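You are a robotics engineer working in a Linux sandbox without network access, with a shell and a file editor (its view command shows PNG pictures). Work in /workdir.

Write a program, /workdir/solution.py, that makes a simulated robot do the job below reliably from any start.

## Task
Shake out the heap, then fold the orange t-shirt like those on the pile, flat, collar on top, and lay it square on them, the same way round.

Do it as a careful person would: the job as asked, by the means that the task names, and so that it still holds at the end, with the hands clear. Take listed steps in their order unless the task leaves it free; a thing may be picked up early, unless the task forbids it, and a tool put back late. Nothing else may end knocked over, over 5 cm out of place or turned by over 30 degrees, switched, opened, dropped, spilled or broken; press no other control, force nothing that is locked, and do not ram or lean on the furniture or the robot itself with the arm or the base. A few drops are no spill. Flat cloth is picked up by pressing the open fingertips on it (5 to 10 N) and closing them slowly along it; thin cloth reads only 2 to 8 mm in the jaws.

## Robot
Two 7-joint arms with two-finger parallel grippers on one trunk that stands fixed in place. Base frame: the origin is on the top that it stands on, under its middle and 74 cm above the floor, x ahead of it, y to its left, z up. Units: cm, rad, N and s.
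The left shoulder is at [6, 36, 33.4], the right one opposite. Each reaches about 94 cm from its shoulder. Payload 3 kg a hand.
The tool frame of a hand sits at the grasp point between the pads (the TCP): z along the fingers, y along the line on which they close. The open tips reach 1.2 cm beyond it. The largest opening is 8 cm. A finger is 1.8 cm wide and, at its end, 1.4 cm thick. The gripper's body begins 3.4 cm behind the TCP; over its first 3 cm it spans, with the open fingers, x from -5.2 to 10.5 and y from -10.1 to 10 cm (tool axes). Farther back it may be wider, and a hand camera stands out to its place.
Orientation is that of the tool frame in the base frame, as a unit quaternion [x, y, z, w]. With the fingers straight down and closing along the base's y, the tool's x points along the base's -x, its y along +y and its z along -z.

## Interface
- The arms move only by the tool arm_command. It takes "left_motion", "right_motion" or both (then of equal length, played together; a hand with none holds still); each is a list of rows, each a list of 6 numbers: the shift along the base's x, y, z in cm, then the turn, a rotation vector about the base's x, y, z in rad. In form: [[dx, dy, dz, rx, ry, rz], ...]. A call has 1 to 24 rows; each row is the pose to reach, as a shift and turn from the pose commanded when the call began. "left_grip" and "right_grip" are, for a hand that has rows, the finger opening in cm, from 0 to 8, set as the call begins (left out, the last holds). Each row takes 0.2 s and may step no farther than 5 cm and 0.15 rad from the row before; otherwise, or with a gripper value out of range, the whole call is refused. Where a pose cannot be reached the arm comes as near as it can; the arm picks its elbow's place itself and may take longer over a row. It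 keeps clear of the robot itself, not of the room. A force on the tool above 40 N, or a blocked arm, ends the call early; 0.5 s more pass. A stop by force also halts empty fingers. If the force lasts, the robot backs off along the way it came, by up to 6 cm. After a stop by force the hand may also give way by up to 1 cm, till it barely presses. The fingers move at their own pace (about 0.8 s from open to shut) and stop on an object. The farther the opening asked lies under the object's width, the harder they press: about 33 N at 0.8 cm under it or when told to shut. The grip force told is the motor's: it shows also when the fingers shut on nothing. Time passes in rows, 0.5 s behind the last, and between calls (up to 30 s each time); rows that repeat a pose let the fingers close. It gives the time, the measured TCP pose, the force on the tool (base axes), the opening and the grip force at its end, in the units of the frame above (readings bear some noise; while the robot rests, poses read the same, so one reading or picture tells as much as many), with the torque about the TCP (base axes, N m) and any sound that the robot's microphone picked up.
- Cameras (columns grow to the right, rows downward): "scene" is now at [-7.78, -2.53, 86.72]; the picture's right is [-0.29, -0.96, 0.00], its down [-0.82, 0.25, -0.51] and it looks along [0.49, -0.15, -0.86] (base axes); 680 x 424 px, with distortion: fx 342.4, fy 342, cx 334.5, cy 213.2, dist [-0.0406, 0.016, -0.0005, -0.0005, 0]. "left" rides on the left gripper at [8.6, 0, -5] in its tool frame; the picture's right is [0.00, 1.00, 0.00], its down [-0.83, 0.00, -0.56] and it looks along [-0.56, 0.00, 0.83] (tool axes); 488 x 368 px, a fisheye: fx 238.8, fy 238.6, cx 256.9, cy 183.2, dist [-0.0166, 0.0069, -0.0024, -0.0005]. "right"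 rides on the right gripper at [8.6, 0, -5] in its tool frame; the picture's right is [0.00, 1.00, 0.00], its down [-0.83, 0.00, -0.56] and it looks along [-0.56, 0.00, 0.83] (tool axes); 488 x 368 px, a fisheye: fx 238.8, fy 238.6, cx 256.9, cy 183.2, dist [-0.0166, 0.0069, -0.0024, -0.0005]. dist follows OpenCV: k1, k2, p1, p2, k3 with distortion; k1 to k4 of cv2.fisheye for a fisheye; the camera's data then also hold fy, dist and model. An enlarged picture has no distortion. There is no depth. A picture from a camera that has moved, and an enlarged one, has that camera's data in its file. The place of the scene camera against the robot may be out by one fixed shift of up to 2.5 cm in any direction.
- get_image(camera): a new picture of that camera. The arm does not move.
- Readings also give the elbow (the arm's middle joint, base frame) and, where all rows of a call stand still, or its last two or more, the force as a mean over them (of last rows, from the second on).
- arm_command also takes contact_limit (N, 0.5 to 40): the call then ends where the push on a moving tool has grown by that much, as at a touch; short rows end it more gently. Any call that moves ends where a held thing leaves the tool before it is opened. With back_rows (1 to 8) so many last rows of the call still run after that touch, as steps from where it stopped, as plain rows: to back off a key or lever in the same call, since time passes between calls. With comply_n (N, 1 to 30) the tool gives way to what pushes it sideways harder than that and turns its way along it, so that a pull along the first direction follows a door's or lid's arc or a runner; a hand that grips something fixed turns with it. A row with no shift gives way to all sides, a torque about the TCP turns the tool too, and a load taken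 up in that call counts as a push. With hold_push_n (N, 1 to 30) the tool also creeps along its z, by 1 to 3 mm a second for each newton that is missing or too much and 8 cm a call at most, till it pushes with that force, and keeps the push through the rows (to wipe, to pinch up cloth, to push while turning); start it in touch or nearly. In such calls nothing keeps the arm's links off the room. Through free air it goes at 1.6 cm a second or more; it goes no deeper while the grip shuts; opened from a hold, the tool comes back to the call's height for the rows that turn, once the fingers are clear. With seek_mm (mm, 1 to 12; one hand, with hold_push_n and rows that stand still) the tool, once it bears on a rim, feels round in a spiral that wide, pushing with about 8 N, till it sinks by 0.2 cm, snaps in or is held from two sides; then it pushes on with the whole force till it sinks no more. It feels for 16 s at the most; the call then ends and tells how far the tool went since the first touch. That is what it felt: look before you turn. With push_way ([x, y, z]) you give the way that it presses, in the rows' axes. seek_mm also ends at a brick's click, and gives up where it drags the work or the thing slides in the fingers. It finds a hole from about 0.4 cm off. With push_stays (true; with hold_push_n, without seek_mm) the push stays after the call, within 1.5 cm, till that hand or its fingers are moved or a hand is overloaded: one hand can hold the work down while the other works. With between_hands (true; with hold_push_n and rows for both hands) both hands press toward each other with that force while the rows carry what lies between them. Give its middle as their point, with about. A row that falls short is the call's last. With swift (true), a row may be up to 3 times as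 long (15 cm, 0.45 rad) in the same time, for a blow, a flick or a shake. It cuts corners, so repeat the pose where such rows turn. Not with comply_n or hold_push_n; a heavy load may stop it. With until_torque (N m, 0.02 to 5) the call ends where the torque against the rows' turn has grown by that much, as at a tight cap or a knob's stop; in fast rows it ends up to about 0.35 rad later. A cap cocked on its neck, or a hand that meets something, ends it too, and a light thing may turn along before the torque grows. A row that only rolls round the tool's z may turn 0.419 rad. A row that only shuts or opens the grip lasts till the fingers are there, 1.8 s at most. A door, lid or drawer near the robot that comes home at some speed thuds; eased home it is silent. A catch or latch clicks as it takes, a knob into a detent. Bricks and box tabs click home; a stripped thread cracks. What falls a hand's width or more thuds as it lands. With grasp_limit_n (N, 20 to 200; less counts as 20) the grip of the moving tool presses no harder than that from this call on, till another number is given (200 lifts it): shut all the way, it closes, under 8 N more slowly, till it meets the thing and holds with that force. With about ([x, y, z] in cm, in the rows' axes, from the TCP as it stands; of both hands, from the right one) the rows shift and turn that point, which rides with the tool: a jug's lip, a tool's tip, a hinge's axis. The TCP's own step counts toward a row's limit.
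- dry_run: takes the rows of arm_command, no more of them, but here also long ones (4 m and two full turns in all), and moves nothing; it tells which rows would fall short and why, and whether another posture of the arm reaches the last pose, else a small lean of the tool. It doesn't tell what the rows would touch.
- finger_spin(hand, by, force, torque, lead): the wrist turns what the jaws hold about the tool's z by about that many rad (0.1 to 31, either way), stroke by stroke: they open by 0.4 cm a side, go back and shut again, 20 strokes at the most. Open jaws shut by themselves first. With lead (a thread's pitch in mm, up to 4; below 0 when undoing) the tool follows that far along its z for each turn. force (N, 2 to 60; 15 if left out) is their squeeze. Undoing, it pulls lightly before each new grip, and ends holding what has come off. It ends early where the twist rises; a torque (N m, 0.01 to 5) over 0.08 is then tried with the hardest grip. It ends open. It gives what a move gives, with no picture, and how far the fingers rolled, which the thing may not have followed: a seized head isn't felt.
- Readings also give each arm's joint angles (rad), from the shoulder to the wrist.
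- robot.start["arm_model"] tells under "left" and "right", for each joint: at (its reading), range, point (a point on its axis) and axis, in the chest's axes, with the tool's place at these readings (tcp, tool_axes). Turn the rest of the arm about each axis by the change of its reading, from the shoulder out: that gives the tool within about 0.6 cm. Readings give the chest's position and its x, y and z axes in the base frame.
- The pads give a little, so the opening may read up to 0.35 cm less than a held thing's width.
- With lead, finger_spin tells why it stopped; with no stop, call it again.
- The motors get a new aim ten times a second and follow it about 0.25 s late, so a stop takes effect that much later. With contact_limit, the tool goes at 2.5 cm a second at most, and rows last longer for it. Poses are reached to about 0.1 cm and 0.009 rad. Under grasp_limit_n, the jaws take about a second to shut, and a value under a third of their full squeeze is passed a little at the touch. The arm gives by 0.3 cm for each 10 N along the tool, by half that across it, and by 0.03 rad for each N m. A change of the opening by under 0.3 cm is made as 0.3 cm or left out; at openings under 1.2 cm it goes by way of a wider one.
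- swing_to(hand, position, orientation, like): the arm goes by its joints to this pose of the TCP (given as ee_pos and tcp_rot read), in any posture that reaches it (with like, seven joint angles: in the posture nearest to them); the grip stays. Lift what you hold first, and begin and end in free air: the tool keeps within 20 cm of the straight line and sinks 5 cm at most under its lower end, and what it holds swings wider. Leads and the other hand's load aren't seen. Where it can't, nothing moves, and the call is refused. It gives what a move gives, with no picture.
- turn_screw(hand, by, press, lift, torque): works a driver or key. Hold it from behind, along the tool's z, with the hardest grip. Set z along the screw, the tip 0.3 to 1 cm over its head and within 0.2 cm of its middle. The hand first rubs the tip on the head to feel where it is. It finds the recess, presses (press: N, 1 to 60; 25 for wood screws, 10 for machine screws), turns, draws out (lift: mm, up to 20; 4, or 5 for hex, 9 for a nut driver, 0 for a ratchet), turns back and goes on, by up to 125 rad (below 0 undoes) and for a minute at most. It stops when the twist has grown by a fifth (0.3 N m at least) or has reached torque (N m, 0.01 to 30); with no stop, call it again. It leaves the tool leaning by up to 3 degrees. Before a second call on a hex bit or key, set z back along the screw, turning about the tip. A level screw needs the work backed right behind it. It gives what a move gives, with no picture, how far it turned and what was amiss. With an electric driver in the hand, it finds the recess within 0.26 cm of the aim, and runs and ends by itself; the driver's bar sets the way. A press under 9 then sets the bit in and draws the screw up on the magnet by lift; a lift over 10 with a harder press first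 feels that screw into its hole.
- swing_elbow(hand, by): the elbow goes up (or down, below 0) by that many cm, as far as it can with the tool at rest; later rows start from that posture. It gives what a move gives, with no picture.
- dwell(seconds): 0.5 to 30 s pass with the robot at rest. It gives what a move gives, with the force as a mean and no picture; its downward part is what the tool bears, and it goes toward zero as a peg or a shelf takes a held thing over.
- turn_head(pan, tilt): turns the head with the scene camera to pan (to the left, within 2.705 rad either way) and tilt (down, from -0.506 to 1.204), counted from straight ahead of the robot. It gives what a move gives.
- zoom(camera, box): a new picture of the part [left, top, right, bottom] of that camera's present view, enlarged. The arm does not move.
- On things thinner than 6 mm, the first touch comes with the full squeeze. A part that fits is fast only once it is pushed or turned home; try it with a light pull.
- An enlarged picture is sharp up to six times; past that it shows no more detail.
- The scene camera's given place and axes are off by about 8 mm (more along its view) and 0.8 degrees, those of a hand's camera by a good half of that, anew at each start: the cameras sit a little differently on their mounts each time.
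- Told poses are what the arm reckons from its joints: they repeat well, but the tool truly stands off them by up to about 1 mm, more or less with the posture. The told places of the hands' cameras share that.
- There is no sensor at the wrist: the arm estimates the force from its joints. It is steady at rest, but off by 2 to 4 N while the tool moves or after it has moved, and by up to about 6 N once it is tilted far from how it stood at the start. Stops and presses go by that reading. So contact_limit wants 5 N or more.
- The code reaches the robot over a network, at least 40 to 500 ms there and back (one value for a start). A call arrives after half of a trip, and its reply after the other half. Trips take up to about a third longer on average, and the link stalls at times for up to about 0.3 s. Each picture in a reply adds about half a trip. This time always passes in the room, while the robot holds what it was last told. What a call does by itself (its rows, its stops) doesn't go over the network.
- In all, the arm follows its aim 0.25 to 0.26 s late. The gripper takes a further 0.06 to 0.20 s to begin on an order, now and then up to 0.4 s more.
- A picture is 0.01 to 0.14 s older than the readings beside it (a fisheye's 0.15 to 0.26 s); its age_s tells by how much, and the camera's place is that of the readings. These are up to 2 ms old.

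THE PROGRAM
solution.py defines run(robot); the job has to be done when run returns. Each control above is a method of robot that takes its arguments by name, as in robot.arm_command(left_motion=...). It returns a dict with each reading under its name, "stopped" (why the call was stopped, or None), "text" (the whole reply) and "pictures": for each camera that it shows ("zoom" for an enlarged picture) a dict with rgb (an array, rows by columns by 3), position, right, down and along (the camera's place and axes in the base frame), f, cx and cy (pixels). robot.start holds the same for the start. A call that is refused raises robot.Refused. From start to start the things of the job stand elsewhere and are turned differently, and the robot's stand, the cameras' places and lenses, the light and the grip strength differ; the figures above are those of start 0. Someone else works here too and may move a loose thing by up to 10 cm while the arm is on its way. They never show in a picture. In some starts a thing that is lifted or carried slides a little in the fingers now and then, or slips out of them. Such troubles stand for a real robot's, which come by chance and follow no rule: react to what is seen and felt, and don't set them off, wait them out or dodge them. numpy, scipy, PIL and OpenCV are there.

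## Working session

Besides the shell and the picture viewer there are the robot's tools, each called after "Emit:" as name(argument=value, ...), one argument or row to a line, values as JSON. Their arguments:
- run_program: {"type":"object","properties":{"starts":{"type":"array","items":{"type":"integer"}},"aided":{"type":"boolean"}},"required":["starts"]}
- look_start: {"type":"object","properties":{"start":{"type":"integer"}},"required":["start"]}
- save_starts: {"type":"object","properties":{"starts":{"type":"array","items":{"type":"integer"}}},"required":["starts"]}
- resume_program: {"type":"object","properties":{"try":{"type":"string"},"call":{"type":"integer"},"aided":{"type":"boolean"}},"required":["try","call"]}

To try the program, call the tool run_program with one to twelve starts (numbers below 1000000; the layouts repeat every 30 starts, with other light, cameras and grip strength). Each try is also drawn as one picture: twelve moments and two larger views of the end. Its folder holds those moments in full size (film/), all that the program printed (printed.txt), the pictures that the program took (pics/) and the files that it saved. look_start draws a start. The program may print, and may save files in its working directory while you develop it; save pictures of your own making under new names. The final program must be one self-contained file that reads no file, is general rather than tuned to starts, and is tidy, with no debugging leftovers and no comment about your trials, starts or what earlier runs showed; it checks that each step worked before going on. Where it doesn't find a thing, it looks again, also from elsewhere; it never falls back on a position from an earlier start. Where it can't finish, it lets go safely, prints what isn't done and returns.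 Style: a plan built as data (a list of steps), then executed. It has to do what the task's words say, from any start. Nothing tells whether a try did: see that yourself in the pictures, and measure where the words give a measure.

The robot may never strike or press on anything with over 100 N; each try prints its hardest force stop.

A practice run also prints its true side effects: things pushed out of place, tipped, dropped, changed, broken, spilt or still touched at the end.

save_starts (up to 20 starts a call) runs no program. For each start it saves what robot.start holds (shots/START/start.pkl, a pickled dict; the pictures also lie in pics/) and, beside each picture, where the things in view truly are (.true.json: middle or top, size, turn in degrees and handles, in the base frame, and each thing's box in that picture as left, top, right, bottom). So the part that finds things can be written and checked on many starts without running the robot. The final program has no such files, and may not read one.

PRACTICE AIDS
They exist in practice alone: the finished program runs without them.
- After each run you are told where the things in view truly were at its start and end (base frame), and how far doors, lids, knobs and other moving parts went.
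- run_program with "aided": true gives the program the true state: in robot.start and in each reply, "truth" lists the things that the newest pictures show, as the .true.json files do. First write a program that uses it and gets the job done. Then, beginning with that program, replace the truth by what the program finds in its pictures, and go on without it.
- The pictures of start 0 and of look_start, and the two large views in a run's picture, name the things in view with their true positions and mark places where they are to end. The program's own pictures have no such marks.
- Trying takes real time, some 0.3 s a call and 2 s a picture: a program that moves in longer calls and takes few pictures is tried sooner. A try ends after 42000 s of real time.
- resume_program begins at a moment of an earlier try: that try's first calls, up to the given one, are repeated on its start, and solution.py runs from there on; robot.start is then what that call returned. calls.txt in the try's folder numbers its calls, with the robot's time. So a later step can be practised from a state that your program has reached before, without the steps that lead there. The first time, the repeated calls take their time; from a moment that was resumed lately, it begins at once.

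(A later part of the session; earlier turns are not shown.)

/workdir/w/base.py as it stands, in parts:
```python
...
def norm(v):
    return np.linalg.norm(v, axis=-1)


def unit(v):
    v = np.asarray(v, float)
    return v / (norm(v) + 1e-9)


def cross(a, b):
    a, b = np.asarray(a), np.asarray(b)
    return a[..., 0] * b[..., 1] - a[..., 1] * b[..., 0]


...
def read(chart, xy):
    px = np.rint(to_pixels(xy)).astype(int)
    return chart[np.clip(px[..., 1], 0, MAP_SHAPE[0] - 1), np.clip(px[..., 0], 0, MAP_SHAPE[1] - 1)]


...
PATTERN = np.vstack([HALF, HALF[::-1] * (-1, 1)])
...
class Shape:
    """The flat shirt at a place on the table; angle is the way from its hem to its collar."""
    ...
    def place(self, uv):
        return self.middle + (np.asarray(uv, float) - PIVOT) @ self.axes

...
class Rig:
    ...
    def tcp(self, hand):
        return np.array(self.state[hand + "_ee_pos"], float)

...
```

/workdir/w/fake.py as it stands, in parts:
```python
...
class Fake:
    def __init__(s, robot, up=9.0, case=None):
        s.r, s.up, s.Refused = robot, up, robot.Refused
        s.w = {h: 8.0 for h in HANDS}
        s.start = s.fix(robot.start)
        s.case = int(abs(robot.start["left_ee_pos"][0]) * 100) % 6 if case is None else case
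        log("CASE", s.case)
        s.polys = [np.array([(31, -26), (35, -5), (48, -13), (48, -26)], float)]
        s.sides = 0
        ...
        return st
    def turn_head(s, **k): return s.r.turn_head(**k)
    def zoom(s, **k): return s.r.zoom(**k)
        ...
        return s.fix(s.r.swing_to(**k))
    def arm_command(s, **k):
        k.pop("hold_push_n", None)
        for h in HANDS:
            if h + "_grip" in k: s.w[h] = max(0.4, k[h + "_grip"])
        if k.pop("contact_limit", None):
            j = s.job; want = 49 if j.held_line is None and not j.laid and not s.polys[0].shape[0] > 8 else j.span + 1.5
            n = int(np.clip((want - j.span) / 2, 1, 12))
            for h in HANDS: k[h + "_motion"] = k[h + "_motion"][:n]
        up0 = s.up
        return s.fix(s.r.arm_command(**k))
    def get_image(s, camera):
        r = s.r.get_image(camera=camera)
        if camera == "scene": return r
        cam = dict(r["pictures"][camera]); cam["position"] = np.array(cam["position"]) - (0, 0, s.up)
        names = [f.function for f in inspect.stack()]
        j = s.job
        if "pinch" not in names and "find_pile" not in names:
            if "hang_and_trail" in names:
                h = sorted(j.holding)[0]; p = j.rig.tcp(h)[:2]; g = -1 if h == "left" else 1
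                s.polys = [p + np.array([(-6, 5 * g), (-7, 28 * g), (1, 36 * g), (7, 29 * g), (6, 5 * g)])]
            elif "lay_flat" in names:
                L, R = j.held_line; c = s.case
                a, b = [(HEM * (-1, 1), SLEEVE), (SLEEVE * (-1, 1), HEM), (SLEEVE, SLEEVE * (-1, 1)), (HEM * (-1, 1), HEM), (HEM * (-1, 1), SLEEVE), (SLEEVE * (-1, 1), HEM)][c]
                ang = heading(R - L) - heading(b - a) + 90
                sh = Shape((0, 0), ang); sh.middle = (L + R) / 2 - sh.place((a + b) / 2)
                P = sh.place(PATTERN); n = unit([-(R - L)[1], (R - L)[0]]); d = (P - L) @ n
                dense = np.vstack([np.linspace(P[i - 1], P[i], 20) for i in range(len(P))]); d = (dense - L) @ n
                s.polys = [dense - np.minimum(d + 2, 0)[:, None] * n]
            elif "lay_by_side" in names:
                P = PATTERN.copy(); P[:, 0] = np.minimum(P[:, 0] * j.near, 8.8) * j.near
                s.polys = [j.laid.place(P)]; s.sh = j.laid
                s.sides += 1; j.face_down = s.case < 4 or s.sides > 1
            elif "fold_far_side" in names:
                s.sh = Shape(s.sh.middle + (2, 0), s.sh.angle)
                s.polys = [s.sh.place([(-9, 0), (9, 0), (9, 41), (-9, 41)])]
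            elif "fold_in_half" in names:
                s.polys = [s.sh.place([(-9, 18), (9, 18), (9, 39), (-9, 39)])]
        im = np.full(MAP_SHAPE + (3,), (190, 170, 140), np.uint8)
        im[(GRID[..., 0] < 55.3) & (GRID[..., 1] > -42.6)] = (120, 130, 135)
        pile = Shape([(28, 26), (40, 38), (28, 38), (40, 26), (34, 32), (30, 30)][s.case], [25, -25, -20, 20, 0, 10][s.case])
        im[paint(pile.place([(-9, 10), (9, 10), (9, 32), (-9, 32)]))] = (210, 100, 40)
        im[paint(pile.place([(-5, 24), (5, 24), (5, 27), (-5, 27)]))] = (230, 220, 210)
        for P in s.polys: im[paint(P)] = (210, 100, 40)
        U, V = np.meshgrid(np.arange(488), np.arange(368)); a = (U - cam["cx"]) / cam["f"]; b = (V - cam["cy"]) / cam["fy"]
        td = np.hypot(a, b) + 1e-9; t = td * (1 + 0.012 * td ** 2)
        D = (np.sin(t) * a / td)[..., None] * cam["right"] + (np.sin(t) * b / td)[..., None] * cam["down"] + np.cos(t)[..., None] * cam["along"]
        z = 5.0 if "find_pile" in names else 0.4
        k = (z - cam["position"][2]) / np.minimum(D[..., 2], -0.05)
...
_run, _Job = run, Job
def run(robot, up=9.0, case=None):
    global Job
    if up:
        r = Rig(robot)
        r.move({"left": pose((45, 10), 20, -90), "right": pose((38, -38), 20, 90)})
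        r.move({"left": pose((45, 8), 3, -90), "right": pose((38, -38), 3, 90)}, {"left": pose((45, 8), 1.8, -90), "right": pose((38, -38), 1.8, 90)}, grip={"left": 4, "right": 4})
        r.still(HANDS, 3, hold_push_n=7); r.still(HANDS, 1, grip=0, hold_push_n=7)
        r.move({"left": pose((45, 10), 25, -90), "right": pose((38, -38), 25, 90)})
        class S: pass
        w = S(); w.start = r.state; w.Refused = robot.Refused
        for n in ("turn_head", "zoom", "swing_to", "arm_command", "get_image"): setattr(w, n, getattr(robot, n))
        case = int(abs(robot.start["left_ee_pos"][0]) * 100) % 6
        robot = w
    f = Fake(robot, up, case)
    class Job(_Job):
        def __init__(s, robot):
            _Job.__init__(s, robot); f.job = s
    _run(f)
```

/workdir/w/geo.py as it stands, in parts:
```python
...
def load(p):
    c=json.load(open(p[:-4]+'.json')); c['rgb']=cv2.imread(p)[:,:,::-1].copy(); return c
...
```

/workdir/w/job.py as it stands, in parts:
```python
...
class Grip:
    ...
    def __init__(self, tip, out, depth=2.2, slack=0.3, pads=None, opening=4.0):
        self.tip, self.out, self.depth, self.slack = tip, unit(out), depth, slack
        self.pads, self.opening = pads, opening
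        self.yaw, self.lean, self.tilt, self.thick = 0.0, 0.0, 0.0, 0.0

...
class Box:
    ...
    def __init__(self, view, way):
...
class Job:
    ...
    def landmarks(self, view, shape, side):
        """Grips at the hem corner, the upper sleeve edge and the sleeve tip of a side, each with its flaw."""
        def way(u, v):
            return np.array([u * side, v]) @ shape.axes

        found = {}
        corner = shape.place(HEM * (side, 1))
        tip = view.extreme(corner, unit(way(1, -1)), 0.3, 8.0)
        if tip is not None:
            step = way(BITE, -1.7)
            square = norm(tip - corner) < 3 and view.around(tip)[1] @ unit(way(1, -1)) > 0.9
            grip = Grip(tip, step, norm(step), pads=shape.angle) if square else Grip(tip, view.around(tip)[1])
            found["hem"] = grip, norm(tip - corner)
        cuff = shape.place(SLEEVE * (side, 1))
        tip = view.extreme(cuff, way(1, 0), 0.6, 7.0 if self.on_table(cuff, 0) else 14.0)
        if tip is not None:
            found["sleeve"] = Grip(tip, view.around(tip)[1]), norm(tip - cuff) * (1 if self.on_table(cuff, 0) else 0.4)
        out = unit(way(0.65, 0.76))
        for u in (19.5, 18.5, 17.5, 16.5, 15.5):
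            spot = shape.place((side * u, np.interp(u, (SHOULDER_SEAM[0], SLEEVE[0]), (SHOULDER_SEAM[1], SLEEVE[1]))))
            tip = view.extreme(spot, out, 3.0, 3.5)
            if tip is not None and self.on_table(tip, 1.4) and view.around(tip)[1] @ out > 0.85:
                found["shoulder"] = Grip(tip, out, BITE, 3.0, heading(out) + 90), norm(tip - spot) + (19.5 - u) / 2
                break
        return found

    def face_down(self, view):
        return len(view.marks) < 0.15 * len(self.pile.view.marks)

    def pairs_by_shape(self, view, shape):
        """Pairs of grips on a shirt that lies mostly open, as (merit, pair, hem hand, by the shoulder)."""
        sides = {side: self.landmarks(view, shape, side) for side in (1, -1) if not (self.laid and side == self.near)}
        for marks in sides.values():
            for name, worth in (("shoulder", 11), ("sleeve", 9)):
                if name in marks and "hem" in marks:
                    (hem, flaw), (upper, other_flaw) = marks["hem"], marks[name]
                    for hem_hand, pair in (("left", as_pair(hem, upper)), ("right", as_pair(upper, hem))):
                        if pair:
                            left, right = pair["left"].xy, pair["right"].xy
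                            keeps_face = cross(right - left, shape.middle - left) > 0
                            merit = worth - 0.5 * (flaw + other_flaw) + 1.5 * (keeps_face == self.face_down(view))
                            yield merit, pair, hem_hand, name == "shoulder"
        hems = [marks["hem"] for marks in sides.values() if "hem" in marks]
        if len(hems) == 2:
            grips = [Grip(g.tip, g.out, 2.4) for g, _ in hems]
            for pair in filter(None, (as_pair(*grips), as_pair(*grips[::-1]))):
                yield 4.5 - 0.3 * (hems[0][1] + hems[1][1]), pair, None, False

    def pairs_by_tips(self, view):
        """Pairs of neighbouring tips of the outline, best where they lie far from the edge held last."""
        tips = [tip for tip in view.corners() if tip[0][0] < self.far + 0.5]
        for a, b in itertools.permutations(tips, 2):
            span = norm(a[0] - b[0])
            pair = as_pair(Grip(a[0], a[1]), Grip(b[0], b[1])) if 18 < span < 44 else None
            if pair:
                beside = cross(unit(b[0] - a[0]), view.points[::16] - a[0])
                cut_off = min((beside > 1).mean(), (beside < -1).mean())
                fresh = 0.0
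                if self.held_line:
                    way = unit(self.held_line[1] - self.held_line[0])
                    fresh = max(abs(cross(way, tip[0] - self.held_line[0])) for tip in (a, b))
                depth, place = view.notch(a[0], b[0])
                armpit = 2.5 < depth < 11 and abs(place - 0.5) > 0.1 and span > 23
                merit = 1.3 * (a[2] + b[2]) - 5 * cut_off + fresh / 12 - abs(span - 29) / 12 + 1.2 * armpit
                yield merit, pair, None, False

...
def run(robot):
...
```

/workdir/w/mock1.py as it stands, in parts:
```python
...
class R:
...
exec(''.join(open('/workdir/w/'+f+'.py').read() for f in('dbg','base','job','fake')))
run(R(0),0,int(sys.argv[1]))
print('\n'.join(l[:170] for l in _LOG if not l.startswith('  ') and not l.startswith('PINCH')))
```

View /tmp/a.png

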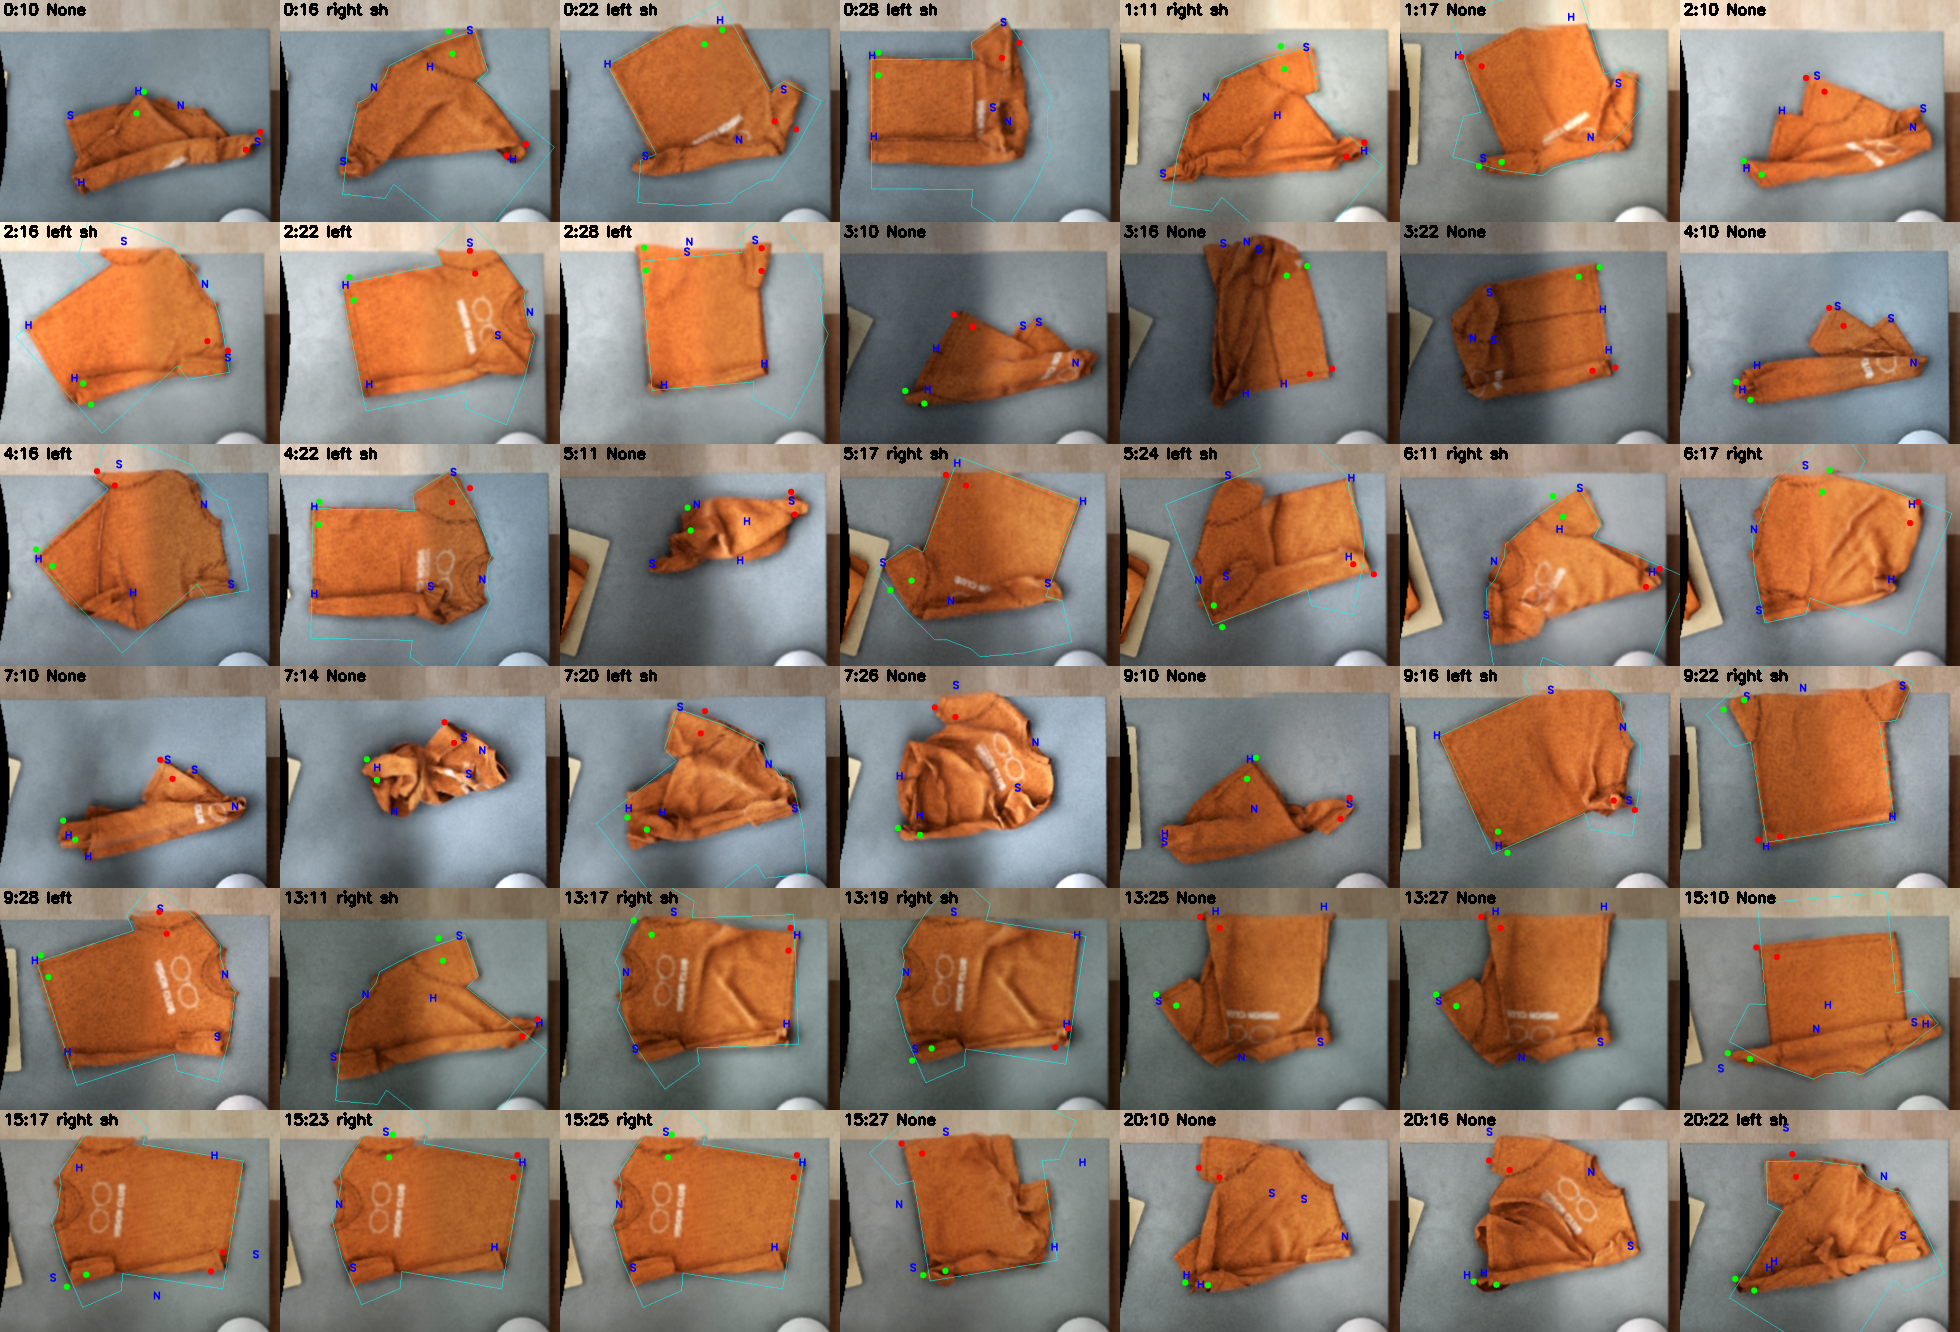

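```bash
cd /workdir/w; python3 - <<'E'
s=open('job.py').read()
s=s.replace('''                            merit = worth - 0.5 * (flaw + other_flaw) + 1.5 * (keeps_face == self.face_down(view))
''','''                            merit = worth - 0.5 * (flaw + other_flaw) + 1.0 * (keeps_face == self.face_down(view))
                            merit -= 5 * (self.fresh(left, right) < 11)
''')
s=s.replace('''                fresh = 0.0
                if self.held_line:
                    way = unit(self.held_line[1] - self.held_line[0])
                    fresh = max(abs(cross(way, tip[0] - self.held_line[0])) for tip in (a, b))
''','''                fresh = self.fresh(a[0], b[0])
''')
s=s.replace('''    def pairs_by_shape(self''','''    def fresh(self, *spots):
        """How far the farthest of these spots lies from the edge that was held last."""
        if not self.held_line:
            return 15.0
        left, right = self.held_line
        return max(abs(cross(unit(right - left), spot - left)) for spot in spots)

    def pairs_by_shape(self''')
s=s.replace("norm(tip - spot) + (19.5 - u) / 2","norm(tip - spot) + 0.8 * (19.5 - u)")
open('job.py','w').write(s)

s=open('fake.py').read()
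s=s.replace("% 6 if case is None","% 12 if case is None").replace("* 100) % 6\n        robot = w","* 100) % 12\n        robot = w")
s=s.replace('''    def arm_command(s, **k):''','''    def dry_run(s, **k):
        for m in k.values():
            for r in m: r[2] -= s.up
        return s.r.dry_run(**k)
    def arm_command(s, **k):''')
s=s.replace('''want = 49 if j.held_line is None and not j.laid and not s.polys[0].shape[0] > 8 else j.span + 1.5
            n = int(np.clip((want - j.span) / 2, 1, 12))''','''span = norm(j.rig.tcp("left") - j.rig.tcp("right")); want = 49 if len(s.polys[0]) < 8 else 35.5
            n = int(np.clip((want - span) / 2, 1, 12))''')
s=s.replace('''if "pinch" not in names and "find_pile" not in names:
            if "hang_and_trail" in names:''','''if "pinch" not in names and "find_pile" not in names and camera in ("left", "right"):
            if "shake_out" in names and j.holding:''')
s=s.replace("c = s.case\n","c = s.case % 6\n").replace("s.sides += 1; j.face_down = s.case < 4 or s.sides > 1","s.sides += 1")
s=s.replace("s.sh = Shape(s.sh.middle + (2, 0), s.sh.angle)","s.sh = j.shape").replace("(9, 41), (-9, 41)","(9, 42), (-9, 42)").replace("[(-9, 18), (9, 18), (9, 39), (-9, 39)]","[(-9, 20), (9, 20), (9, 42), (-9, 42)]")
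s=s.replace("[(28, 26), (40, 38), (28, 38), (40, 26), (34, 32), (30, 30)][s.case], [25, -25, -20, 20, 0, 10][s.case]","[(29, 26), (39, 37), (29, 37), (39, 26), (29.5, 36), (29, 31)][s.case // 2], [-22, -25, -24, 24, 15, 24][s.case // 2]")
s=s.replace('''"arm_command", "get_image")''','''"arm_command", "get_image", "dry_run")''')
s=s.replace('''_Job.__init__(s, robot); f.job = s
''','''_Job.__init__(s, robot); f.job = s
        def shake_out(s):
            if not SHORT: return _Job.shake_out(s)
            s.laid, s.near = (Shape((32.5, -8), -90.), 1) if f.case % 2 else (Shape((33.5, -8), 103.), -1)
            P = PATTERN.copy(); P[:, 0] = np.minimum(P[:, 0] * s.near, 12.8) * s.near
            f.polys = [s.laid.place(P)]
''')
s="SHORT = True\n"+s
open('fake.py','w').write(s)
s=open('mock1.py').read()
s=s.replace("    def turn_head","    def dry_run(s,**k): return {'text':'ok'}\n    def turn_head")
s=s.replace("run(R(0),0","SHORT=len(sys.argv)<3\nrun(R(0),0")
open('mock1.py','w').write(s)
E
for c in 0 1; do python3 mock1.py $c; done; python3 mock1.py 4 long
```

```text
  bad t=47.8 {'right': ([39.7, -32.6, 3.3], np.float64(0.5), 26)}
  bad t=52.2 {'right': ([34.7, -34.5, 20.1], np.float64(0.5), 3)}
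wall 3
CASE 0
pile [28.9 25.9] 5.0 18.5 x 22.4 way -22 print 36.1 fill 1.00 jut 0.0
table 55.5 -42.6 left_end 7.0
STEP spread
ROUND t=9 area 0.87 matched 97 spilt 0 angle 103 middle [33.4 -7.7] laid [33.5 -8. ]
folded? face_down True print 0.0 cover 1.00 off [4.8 4.7 4.6 4.6 4.5 4.4 4.4 4.2 4.2 4.  3.8] {'hem': 0.2, 'sleeve': 0.6, 'shoulder': 0.3}
options [(10.8, 'right', True), (8.6, 'right', False), (3.7, None, False), (3.7, None, False), (3.4, None, False), (2.3, None, False)]
TAUT 37.2
HANG depth 44.8 offset -7.5 right True
ROUND t=34 area 0.77 matched 101 spilt 0 angle 103 middle [ 33.8 -13.8] laid [ 33.8 -13.8]
folded? face_down True print 0.0 cover 1.00 off [0.8 0.7 0.6 0.5 0.4 0.3 0.3 0.1 0.1 0.1 0. ] {'hem': 0.2, 'sleeve': 0.2, 'shoulder': 0.1}
STEP fold_far_side
FAR {'left': (array([17.58686782, 34.33863825]), array([17.58686782, 34.33863825]), 3.8), 'right': (array([12.23989889,  1.3088243 ]), array([12.23989889,  1.3088243 ]), 
MEASURE strip [ 36.7 -13.1] 103 18.1 x 42.1 fill 1.00 jut 0.1
STEP fold_in_half
MEASURE packet [34.6 -3.4] 103 17.9 x 22.2 fill 1.00 jut 0.2
STEP lay_on_pile
pile [28.9 25.9] 5.0 18.5 x 22.4 way -22 print 36.1 fill 1.00 jut 0.0
PLACE 0.5 45
pile [28.9 25.9] 5.0 18.5 x 22.4 way -22 print 36.1 fill 1.00 jut 0.0
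DONE offset [0. 0.] turn 0
  bad t=27.4 {'right': ([24.4, -31.5, 9.0], np.float64(0.3), 10)}
  bad t=60.2 {'left': ([46.5, -32.6, 5.0], np.float64(1.1), 22)}
  bad t=61.2 {'left': ([46.5, -32.6, 5.0], np.float64(1.1), 22)}
  bad t=66.8 {'left': ([46.9, -15.8, 35.5], np.float64(11.3), 21), 'right': ([34.4, -32.9, 35.5], np.float64(7.2), -6)}
  bad t=69.0 {'left': ([35.0, 2.0, 42.0], np.float64(17.7), 19), 'right': ([36.0, -30.0, 42.0], np.float64(17.1), -4)}
  bad t=74.2 {'right': ([36.0, -30.0, 42.0], np.float64(17.1), -4)}
  bad t=78.4 {'right': ([32.6, -16.5, 17.6], np.float64(0.3), 13)}
  bad t=86.2 {'right': ([33.0, -24.7, 33.5], np.float64(9.6), 1)}
  bad t=89.4 {'right': ([39.4, -2.5, 33.5], np.float64(7.6), 15)}
  bad t=91.6 {'right': ([29.0, 18.3, 32.5], np.float64(12.1), 29)}
  bad t=94.0 {'right': ([16.3, 23.5, 31.0], np.float64(14.3), 28)}
  bad t=98.0 {'right': ([36.2, 15.4, 8.4], np.float64(10.7), 39)}
  bad t=99.0 {'right': ([36.2, 15.4, 8.4], np.float64(10.7), 39)}
  bad t=104.4 {'right': ([42.0, -55.0, 30.0], np.float64(12.7), 6)}
wall 8
CASE 1
pile [28.9 25.9] 5.0 18.5 x 22.4 way -22 print 36.1 fill 1.00 jut 0.0
table 55.5 -42.6 left_end 7.0
STEP spread
ROUND t=9 area 0.86 matched 90 spilt 0 angle -89 middle [32.5 -8. ] laid [32.5 -8. ]
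folded? face_down True print 0.0 cover 1.00 off [4.3 4.3 4.3 4.2 4.2 4.2 4.2 4.1 4.1 4.1 4. ] {'hem': 0.3, 'sleeve': 0.7, 'shoulder': 0.2}
options [(10.8, 'left', True), (8.5, 'left', False), (3.8, None, False), (3.3, None, False), (2.3, None, False), (1.7, None, False)]
TAUT 37.2
HANG depth 44.8 offset -7.5 left True
ROUND t=33 area 0.76 matched 95 spilt 0 angle -90 middle [ 32.4 -14. ] laid [ 32.7 -14. ]
folded? face_down True print 0.0 cover 1.00 off [ 0.3  0.2  0.1  0.  -0.1 -0.2 -0.3 -0.3 -0.4 -0.5 -0.6] {'hem': 0.1, 'sleeve': 0.6, 'shoulder': 0.1}
STEP fold_far_side
FAR {'left': (array([12.45135627,  1.2       ]), array([12.45135627,  1.2       ]), 3.0), 'right': (array([17.71645051, 34.29611019]), array([17.71645051, 34.29611019]), 
MEASURE strip [ 39.5 -16.2] -90 18.5 x 42.4 fill 0.98 jut -0.2
STEP fold_in_half
SWING left
MEASURE packet [ 39.4 -26.4] -90 18.2 x 22.0 fill 0.99 jut -0.1
STEP lay_on_pile
pile [28.9 25.9] 5.0 18.5 x 22.4 way -22 print 36.1 fill 1.00 jut 0.0
PLACE 0.5 45
pile [28.9 25.9] 5.0 18.5 x 22.4 way -22 print 36.1 fill 1.00 jut 0.0
DONE offset [0. 0.] turn 0
  bad t=67.6 {'right': ([26.0, -24.7, 7.7], np.float64(0.6), 11)}
  bad t=99.8 {'left': ([46.5, -22.8, 5.0], np.float64(0.4), 26)}
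  bad t=100.8 {'left': ([46.5, -22.8, 5.0], np.float64(0.3), 26)}
  bad t=106.4 {'left': ([37.0, -0.2, 40.9], np.float64(16.5), 28), 'right': ([34.9, -28.9, 37.7], np.float64(0.0), -14)}
  bad t=107.4 {'left': ([35.0, 2.0, 42.0], np.float64(17.7), 28)}
wall 5
CASE 4
pile [28.9 37.1] 5.0 18.5 x 22.7 way -24 print 35.2 fill 1.00 jut 0.1
table 55.5 -42.6 left_end 14.0
TAUT 50.6
HANG depth 44.8 offset -7.5 None False
STEP spread
ROUND t=49 area 0.80 matched 114 spilt 0 angle 333 middle [ 32.5 -12.5] laid None
options [(8.6, 'left', False), (5.6, None, False), (4.3, None, False), (3.7, None, False), (3.3, None, False), (3.3, None, False)]
TAUT 37.1
HANG depth 44.8 offset -7.5 left False
ROUND t=74 area 0.76 matched 95 spilt 0 angle -90 middle [32.4 -7. ] laid [32.7 -7. ]
folded? face_down True print 0.0 cover 1.00 off [ 0.3  0.2  0.1 -0.  -0.1 -0.2 -0.3 -0.4 -0.4 -0.5 -0.6] {'hem': 0.1, 'sleeve': 0.6, 'shoulder': 0.1}
STEP fold_far_side
FAR {'left': (array([12.45135627,  1.2       ]), array([12.45135627,  1.2       ]), 3.0), 'right': (array([17.71645051, 34.29611019]), array([17.71645051, 34.29611019]), 
SWING left
MEASURE strip [39.5 -7. ] -90 18.5 x 42.4 fill 0.98 jut -0.2
STEP fold_in_half
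SWING left
MEASURE packet [ 39.4 -17. ] -90 18.2 x 22.8 fill 0.98 jut -0.2
STEP lay_on_pile
pile [28.9 37.1] 5.0 18.5 x 22.7 way -24 print 35.2 fill 1.00 jut 0.1
PLACE 0.5 45
pile [28.9 37.1] 5.0 18.5 x 22.7 way -24 print 35.2 fill 1.00 jut 0.1
DONE offset [0. 0.] turn 0
```

```bash
cd /workdir/w; cat dbg.py base.py job.py fake.py > ../solution.py; python3 - <<'E'
import pickle,glob
d={}
for i in range(30):
    try: s=pickle.load(open(f'/workdir/shots/{i}/start.pkl','rb'))
    except Exception: continue
    d.setdefault(int(abs(s['left_ee_pos'][0])*100)%12,[]).append(i)
print(sorted(d.items()))
E
```

```text
[(0, [1]), (2, [6, 14]), (3, [15, 18]), (4, [9, 13, 21, 28]), (5, [0, 19, 24, 25]), (6, [2, 5, 22, 29]), (7, [3, 16]), (9, [4, 20]), (10, [23, 26]), (11, [7, 8, 10, 11, 12, 17, 27])]
```

Emit:
run_program(
  starts=[1,6,15,9,0,2,3,4,23,7],
)

```text
start 1: the program ran to its end; ended at 81 s after 59 calls; force stops 0; side effects: none; picture: runs/012_start1/film.png
truly, at the start (base frame, cm): orange t-shirt middle [40.8, -19.8, 2.8], its own corners (two of the hem, then the upper outer ends) [[46.9, -22.1, 0.2], [44.7, -13.1, 0.2], [41.9, -10.2, 0.1], [44.5, -28.3, 0.1]], the middle of its top edge [31.0, -16.9, 0.2], 20% lying open
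truly, at the end (base frame, cm): orange t-shirt middle [40.8, -19.8, 2.8], its own corners (two of the hem, then the upper outer ends) [[46.9, -22.1, 0.2], [44.7, -13.1, 0.2], [41.9, -10.2, 0.1], [44.5, -28.3, 0.1]], the middle of its top edge [31.0, -16.9, 0.2], 20% lying open
a hand fell short of its pose
wall 230

start 6: the program ran to its end; ended at 95 s after 53 calls; force stops 0; side effects: none; picture: runs/012_start6/film.png
truly, at the start (base frame, cm): orange t-shirt middle [41.5, -19.4, 2.7], its own corners (two of the hem, then the upper outer ends) [[42.5, -19.0, 0.1], [36.6, -18.4, 0.1], [32.6, -17.9, 0.2], [50.6, -20.4, 0.1]], the middle of its top edge [33.4, -12.3, 0.3], 24% lying open
truly, at the end (base frame, cm): orange t-shirt middle [41.5, -19.4, 2.7], its own corners (two of the hem, then the upper outer ends) [[42.5, -19.0, 0.1], [36.6, -18.4, 0.1], [32.6, -17.9, 0.2], [50.6, -20.4, 0.1]], the middle of its top edge [33.4, -12.3, 0.3], 24% lying open
stopped in row 8 (right hand): the arm was blocked (upper arm on something outside); the commanded pose is now the measured one
wall 262

start 15: the program ran to its end; ended at 441 s after 265 calls; force stops 0; side effects: pressed on wall south with the arm or base; picture: runs/012_start15/film.png
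truly, at the start (base frame, cm): orange t-shirt middle [39.2, -17.7, 2.7], its own corners (two of the hem, then the upper outer ends) [[38.5, -17.0, 0.1], [40.2, -22.6, 0.1], [41.2, -26.4, 0.2], [36.8, -8.9, 0.1]], the middle of its top edge [35.7, -27.8, 0.3], 24% lying open
truly, at the end (base frame, cm): orange t-shirt middle [39.2, -17.7, 2.7], its own corners (two of the hem, then the upper outer ends) [[38.5, -17.0, 0.1], [40.2, -22.6, 0.1], [41.2, -26.4, 0.2], [36.8, -8.9, 0.1]], the middle of its top edge [35.7, -27.8, 0.3], 24% lying open; folded orange t-shirt middle [32.5, 31.6, 3.9], turned 106.0 degrees; folded orange t-shirt middle [31.6, 30.4, 1.8], turned 103.0 degrees; shirt board middle [32.1, 31.0, 0.4], turned 104.0 degrees
the shirt would not lie open
wall 1190

start 9: the program ran to its end; ended at 92 s after 48 calls; force stops 1, the hardest at 50 N; side effects: none; picture: runs/012_start9/film.png
truly, at the start (base frame, cm): orange t-shirt middle [40.5, -17.8, 2.7], its own corners (two of the hem, then the upper outer ends) [[40.5, -16.7, 0.1], [37.8, -21.9, 0.1], [35.8, -25.4, 0.2], [45.0, -9.8, 0.1]], the middle of its top edge [30.9, -22.4, 0.3], 25% lying open
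truly, at the end (base frame, cm): orange t-shirt middle [40.5, -17.8, 2.7], its own corners (two of the hem, then the upper outer ends) [[40.5, -16.7, 0.1], [37.8, -21.9, 0.1], [35.8, -25.4, 0.2], [45.0, -9.8, 0.1]], the middle of its top edge [30.9, -22.4, 0.3], 25% lying open
stopped in row 12 (right hand): the arm was blocked; the commanded pose is now the measured one
wall 262

start 0: the program ran to its end; ended at 77 s after 55 calls; force stops 0; side effects: none; picture: runs/012_start0/film.png
truly, at the start (base frame, cm): orange t-shirt middle [39.4, -17.6, 2.7], its own corners (two of the hem, then the upper outer ends) [[38.8, -16.8, 0.1], [39.7, -22.6, 0.1], [40.3, -26.6, 0.2], [38.2, -8.5, 0.1]], the middle of its top edge [34.6, -27.2, 0.3], 24% lying open
truly, at the end (base frame, cm): orange t-shirt middle [39.4, -17.6, 2.7], its own corners (two of the hem, then the upper outer ends) [[38.8, -16.8, 0.1], [39.7, -22.6, 0.1], [40.3, -26.6, 0.2], [38.2, -8.5, 0.1]], the middle of its top edge [34.6, -27.2, 0.3], 24% lying open
a hand fell short of its pose
wall 232

start 2: the program ran to its end; ended at 72 s after 59 calls; force stops 0; side effects: none; picture: runs/012_start2/film.png
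truly, at the start (base frame, cm): orange t-shirt middle [40.7, -18.8, 2.8], its own corners (two of the hem, then the upper outer ends) [[46.1, -15.0, 0.2], [37.4, -11.8, 0.2], [33.5, -12.5, 0.1], [49.9, -20.4, 0.1]], the middle of its top edge [32.9, -25.3, 0.2], 20% lying open
truly, at the end (base frame, cm): orange t-shirt middle [40.7, -18.8, 2.8], its own corners (two of the hem, then the upper outer ends) [[46.1, -15.0, 0.2], [37.4, -11.8, 0.2], [33.5, -12.5, 0.1], [49.9, -20.4, 0.1]], the middle of its top edge [32.9, -25.3, 0.2], 20% lying open
a hand fell short of its pose
wall 219

start 3: the program ran to its end; ended at 88 s after 55 calls; force stops 1, the hardest at 40 N; side effects: none; picture: runs/012_start3/film.png
truly, at the start (base frame, cm): orange t-shirt middle [40.3, -18.3, 2.8], its own corners (two of the hem, then the upper outer ends) [[42.3, -12.1, 0.2], [33.5, -14.7, 0.2], [30.7, -17.6, 0.1], [48.6, -14.2, 0.1]], the middle of its top edge [37.8, -28.2, 0.2], 20% lying open
truly, at the end (base frame, cm): orange t-shirt middle [40.3, -18.3, 2.8], its own corners (two of the hem, then the upper outer ends) [[42.3, -12.1, 0.2], [33.5, -14.7, 0.2], [30.7, -17.6, 0.1], [48.6, -14.2, 0.1]], the middle of its top edge [37.8, -28.2, 0.2], 20% lying open
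a hand fell short of its pose
wall 247

start 4: the program ran to its end; ended at 82 s after 55 calls; force stops 1, the hardest at 41 N; side effects: none; picture: runs/012_start4/film.png
truly, at the start (base frame, cm): orange t-shirt middle [38.8, -19.0, 2.8], its own corners (two of the hem, then the upper outer ends) [[32.3, -17.9, 0.2], [36.2, -26.3, 0.2], [39.4, -28.6, 0.1], [33.5, -11.3, 0.1]], the middle of its top edge [48.9, -20.0, 0.2], 20% lying open
truly, at the end (base frame, cm): orange t-shirt middle [38.8, -19.0, 2.8], its own corners (two of the hem, then the upper outer ends) [[32.3, -17.9, 0.2], [36.2, -26.3, 0.2], [39.4, -28.6, 0.1], [33.5, -11.3, 0.1]], the middle of its top edge [48.9, -20.0, 0.2], 20% lying open
a hand fell short of its pose
wall 243

start 23: the program ran to its end; ended at 82 s after 59 calls; force stops 0; side effects: none; picture: runs/012_start23/film.png
truly, at the start (base frame, cm): orange t-shirt middle [40.9, -19.3, 2.8], its own corners (two of the hem, then the upper outer ends) [[47.4, -18.6, 0.2], [41.4, -11.6, 0.2], [37.6, -10.3, 0.1], [48.1, -25.2, 0.1]], the middle of its top edge [30.9, -21.1, 0.2], 21% lying open
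truly, at the end (base frame, cm): orange t-shirt middle [40.9, -19.3, 2.8], its own corners (two of the hem, then the upper outer ends) [[47.4, -18.6, 0.2], [41.4, -11.6, 0.2], [37.6, -10.3, 0.1], [48.1, -25.2, 0.1]], the middle of its top edge [30.9, -21.1, 0.2], 21% lying open
a hand fell short of its pose
wall 232

start 7: the program ran to its end; ended at 73 s after 55 calls; force stops 1, the hardest at 42 N; side effects: none; picture: runs/012_start7/film.png
truly, at the start (base frame, cm): orange t-shirt middle [40.7, -18.7, 2.8], its own corners (two of the hem, then the upper outer ends) [[45.8, -14.6, 0.2], [37.0, -12.0, 0.2], [33.0, -12.9, 0.1], [50.0, -19.8, 0.1]], the middle of its top edge [33.3, -25.7, 0.2], 20% lying open
truly, at the end (base frame, cm): orange t-shirt middle [40.7, -18.7, 2.8], its own corners (two of the hem, then the upper outer ends) [[45.8, -14.6, 0.2], [37.0, -12.0, 0.2], [33.0, -12.9, 0.1], [50.0, -19.8, 0.1]], the middle of its top edge [33.3, -25.7, 0.2], 20% lying open
a hand fell short of its pose
wall 220
```

```bash
cd /workdir; for s in 1 6 9 0 2 3 4 23 7; do echo "== $s $(grep CASE runs/012_start$s/log.txt)"; grep -E "STEP|OFF|DRY|TROUBLE|END|PLACE|SWING" runs/012_start$s/log.txt | grep -v "every row" | sed -e 's/t: .*left_ee_pos.*//' | cut -c1-330 | head -12; done
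```

```text
== 1 CASE 0
STEP spread
STEP fold_far_side
  OFF {'left': [35.0, 2.0, 42.0, -90.0, 0.0, 0.0], 'right': [36.0, -30.0, 42.0, 90.0, 0.0, 0.0]} 
  OFF {'left': [35.0, 2.0, 42.0, -90.0, 0.0, 0.0], 'right': [36.0, -30.0, 42.0, 90.0, 0.0, 0.0]} 
  OFF {'left': [35.0, 2.0, 42.0, -90.0, 0.0, 0.0], 'right': [36.0, -30.0, 42.0, 90.0, 0.0, 0.0]} 
  OFF {'right': [40.0, -33.0, 25.0, 103.0, 0.0, 0.0]} 
  OFF {'right': [40.0, -33.0, 25.0, 103.0, 0.0, 0.0]} 
  OFF {'right': [40.0, -33.0, 25.0, 103.0, 0.0, 0.0]} 
  OFF {'left': [35.0, 2.0, 42.0, -90.0, 0.0, 0.0], 'right': [36.0, -30.0, 42.0, 90.0, 0.0, 0.0]} 
  OFF {'left': [35.0, 2.0, 42.0, -90.0, 0.0, 0.0], 'right': [36.0, -30.0, 42.0, 90.0, 0.0, 0.0]} 
  OFF {'left': [35.0, 2.0, 42.0, -90.0, 0.0, 0.0], 'right': [36.0, -30.0, 42.0, 90.0, 0.0, 0.0]} 
SWING left
== 6 CASE 2
STEP spread
STEP fold_far_side
STEP fold_in_half
  OFF {'left': [40.0, 11.0, 5.0, -167.0, -5.0, -22.0], 'right': [26.0, 8.0, 5.0, 13.0, 14.0, -17.0]} 
END stopped in row 8 (right hand): the arm was blocked (upper arm on something outside); the commanded pose is now the measured one
== 9 CASE 4
STEP spread
STEP fold_far_side
SWING right
STEP fold_in_half
  OFF {'left': [48.0, -24.0, 14.0, -167.0, -12.0, -3.0], 'right': [35.0, -27.0, 14.0, 13.0, -2.0, -2.0]} 
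END stopped in row 12 (right hand): the arm was blocked; the commanded pose is now the measured one
== 0 CASE 5
STEP spread
STEP fold_far_side
STEP fold_in_half
  OFF {'left': [47.0, -23.0, 5.0, -180.0, -26.0, 12.0], 'right': [33.0, -23.0, 5.0, 0.0, -6.0, 12.0]} 
  OFF {'left': [47.0, -23.0, 5.0, -180.0, -26.0, 12.0], 'right': [33.0, -23.0, 5.0, 0.0, -6.0, 12.0]} 
  OFF {'left': [47.0, -23.0, 5.0, -180.0, -26.0, 12.0], 'right': [33.0, -23.0, 5.0, 0.0, -6.0, 12.0]} 
END a hand fell short of its pose
== 2 CASE 6
STEP spread
STEP fold_far_side
  OFF {'left': [35.0, 2.0, 42.0, -90.0, 0.0, 0.0], 'right': [36.0, -30.0, 42.0, 90.0, 0.0, 0.0]} 
  OFF {'left': [35.0, 2.0, 42.0, -90.0, 0.0, 0.0], 'right': [36.0, -30.0, 42.0, 90.0, 0.0, 0.0]} 
  OFF {'left': [35.0, 2.0, 42.0, -90.0, 0.0, 0.0], 'right': [36.0, -30.0, 42.0, 90.0, 0.0, 0.0]} 
  OFF {'right': [40.0, -33.0, 25.0, 103.0, 0.0, 0.0]} 
  OFF {'right': [40.0, -33.0, 25.0, 103.0, 0.0, 0.0]} 
  OFF {'right': [40.0, -33.0, 25.0, 103.0, 0.0, 0.0]} 
  OFF {'left': [35.0, 2.0, 42.0, -90.0, 0.0, 0.0], 'right': [36.0, -30.0, 42.0, 90.0, 0.0, 0.0]} 
  OFF {'left': [35.0, 2.0, 42.0, -90.0, 0.0, 0.0], 'right': [36.0, -30.0, 42.0, 90.0, 0.0, 0.0]} 
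  OFF {'left': [35.0, 2.0, 42.0, -90.0, 0.0, 0.0], 'right': [36.0, -30.0, 42.0, 90.0, 0.0, 0.0]} 
SWING left
== 3 CASE 7
STEP spread
STEP fold_far_side
STEP fold_in_half
  OFF {'left': [46.0, -33.0, 5.0, -180.0, 4.0, -4.0], 'right': [32.0, -33.0, 5.0, 0.0, 24.0, -4.0]} 
  OFF {'left': [46.0, -33.0, 5.0, -180.0, 4.0, -4.0], 'right': [32.0, -33.0, 5.0, 0.0, 24.0, -4.0]} 
  OFF {'left': [46.0, -33.0, 5.0, -180.0, 4.0, -4.0], 'right': [32.0, -33.0, 5.0, 0.0, 24.0, -4.0]} 
END a hand fell short of its pose
== 4 CASE 9
STEP spread
STEP fold_far_side
STEP fold_in_half
  OFF {'left': [46.0, -23.0, 5.0, -180.0, -26.0, 12.0], 'right': [32.0, -23.0, 5.0, 0.0, -6.0, 12.0]} 
  OFF {'left': [46.0, -23.0, 5.0, -180.0, -26.0, 12.0], 'right': [32.0, -23.0, 5.0, 0.0, -6.0, 12.0]} 
  OFF {'left': [46.0, -23.0, 5.0, -180.0, -26.0, 12.0], 'right': [32.0, -23.0, 5.0, 0.0, -6.0, 12.0]} 
END a hand fell short of its pose
== 23 CASE 10
STEP spread
STEP fold_far_side
  OFF {'left': [35.0, 2.0, 42.0, -90.0, 0.0, 0.0], 'right': [36.0, -30.0, 42.0, 90.0, 0.0, 0.0]} 
  OFF {'left': [35.0, 2.0, 42.0, -90.0, 0.0, 0.0], 'right': [36.0, -30.0, 42.0, 90.0, 0.0, 0.0]} 
  OFF {'left': [35.0, 2.0, 42.0, -90.0, 0.0, 0.0], 'right': [36.0, -30.0, 42.0, 90.0, 0.0, 0.0]} 
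  OFF {'right': [39.0, -29.0, 25.0, 102.0, 0.0, 0.0]} 
  OFF {'right': [39.0, -29.0, 25.0, 102.0, 0.0, 0.0]} 
  OFF {'right': [39.0, -29.0, 25.0, 102.0, 0.0, 0.0]} 
  OFF {'left': [35.0, 2.0, 42.0, -90.0, 0.0, 0.0], 'right': [36.0, -30.0, 42.0, 90.0, 0.0, 0.0]} 
  OFF {'left': [35.0, 2.0, 42.0, -90.0, 0.0, 0.0], 'right': [36.0, -30.0, 42.0, 90.0, 0.0, 0.0]} 
  OFF {'left': [35.0, 2.0, 42.0, -90.0, 0.0, 0.0], 'right': [36.0, -30.0, 42.0, 90.0, 0.0, 0.0]} 
SWING left
== 7 CASE 11
STEP spread
STEP fold_far_side
STEP fold_in_half
  OFF {'left': [47.0, -27.0, 5.0, -180.0, -29.0, 14.0], 'right': [33.0, -27.0, 5.0, 0.0, -9.0, 14.0]} 
  OFF {'left': [47.0, -27.0, 5.0, -180.0, -29.0, 14.0], 'right': [33.0, -27.0, 5.0, 0.0, -9.0, 14.0]} 
  OFF {'left': [47.0, -27.0, 5.0, -180.0, -29.0, 14.0], 'right': [33.0, -27.0, 5.0, 0.0, -9.0, 14.0]} 
END a hand fell short of its pose
```

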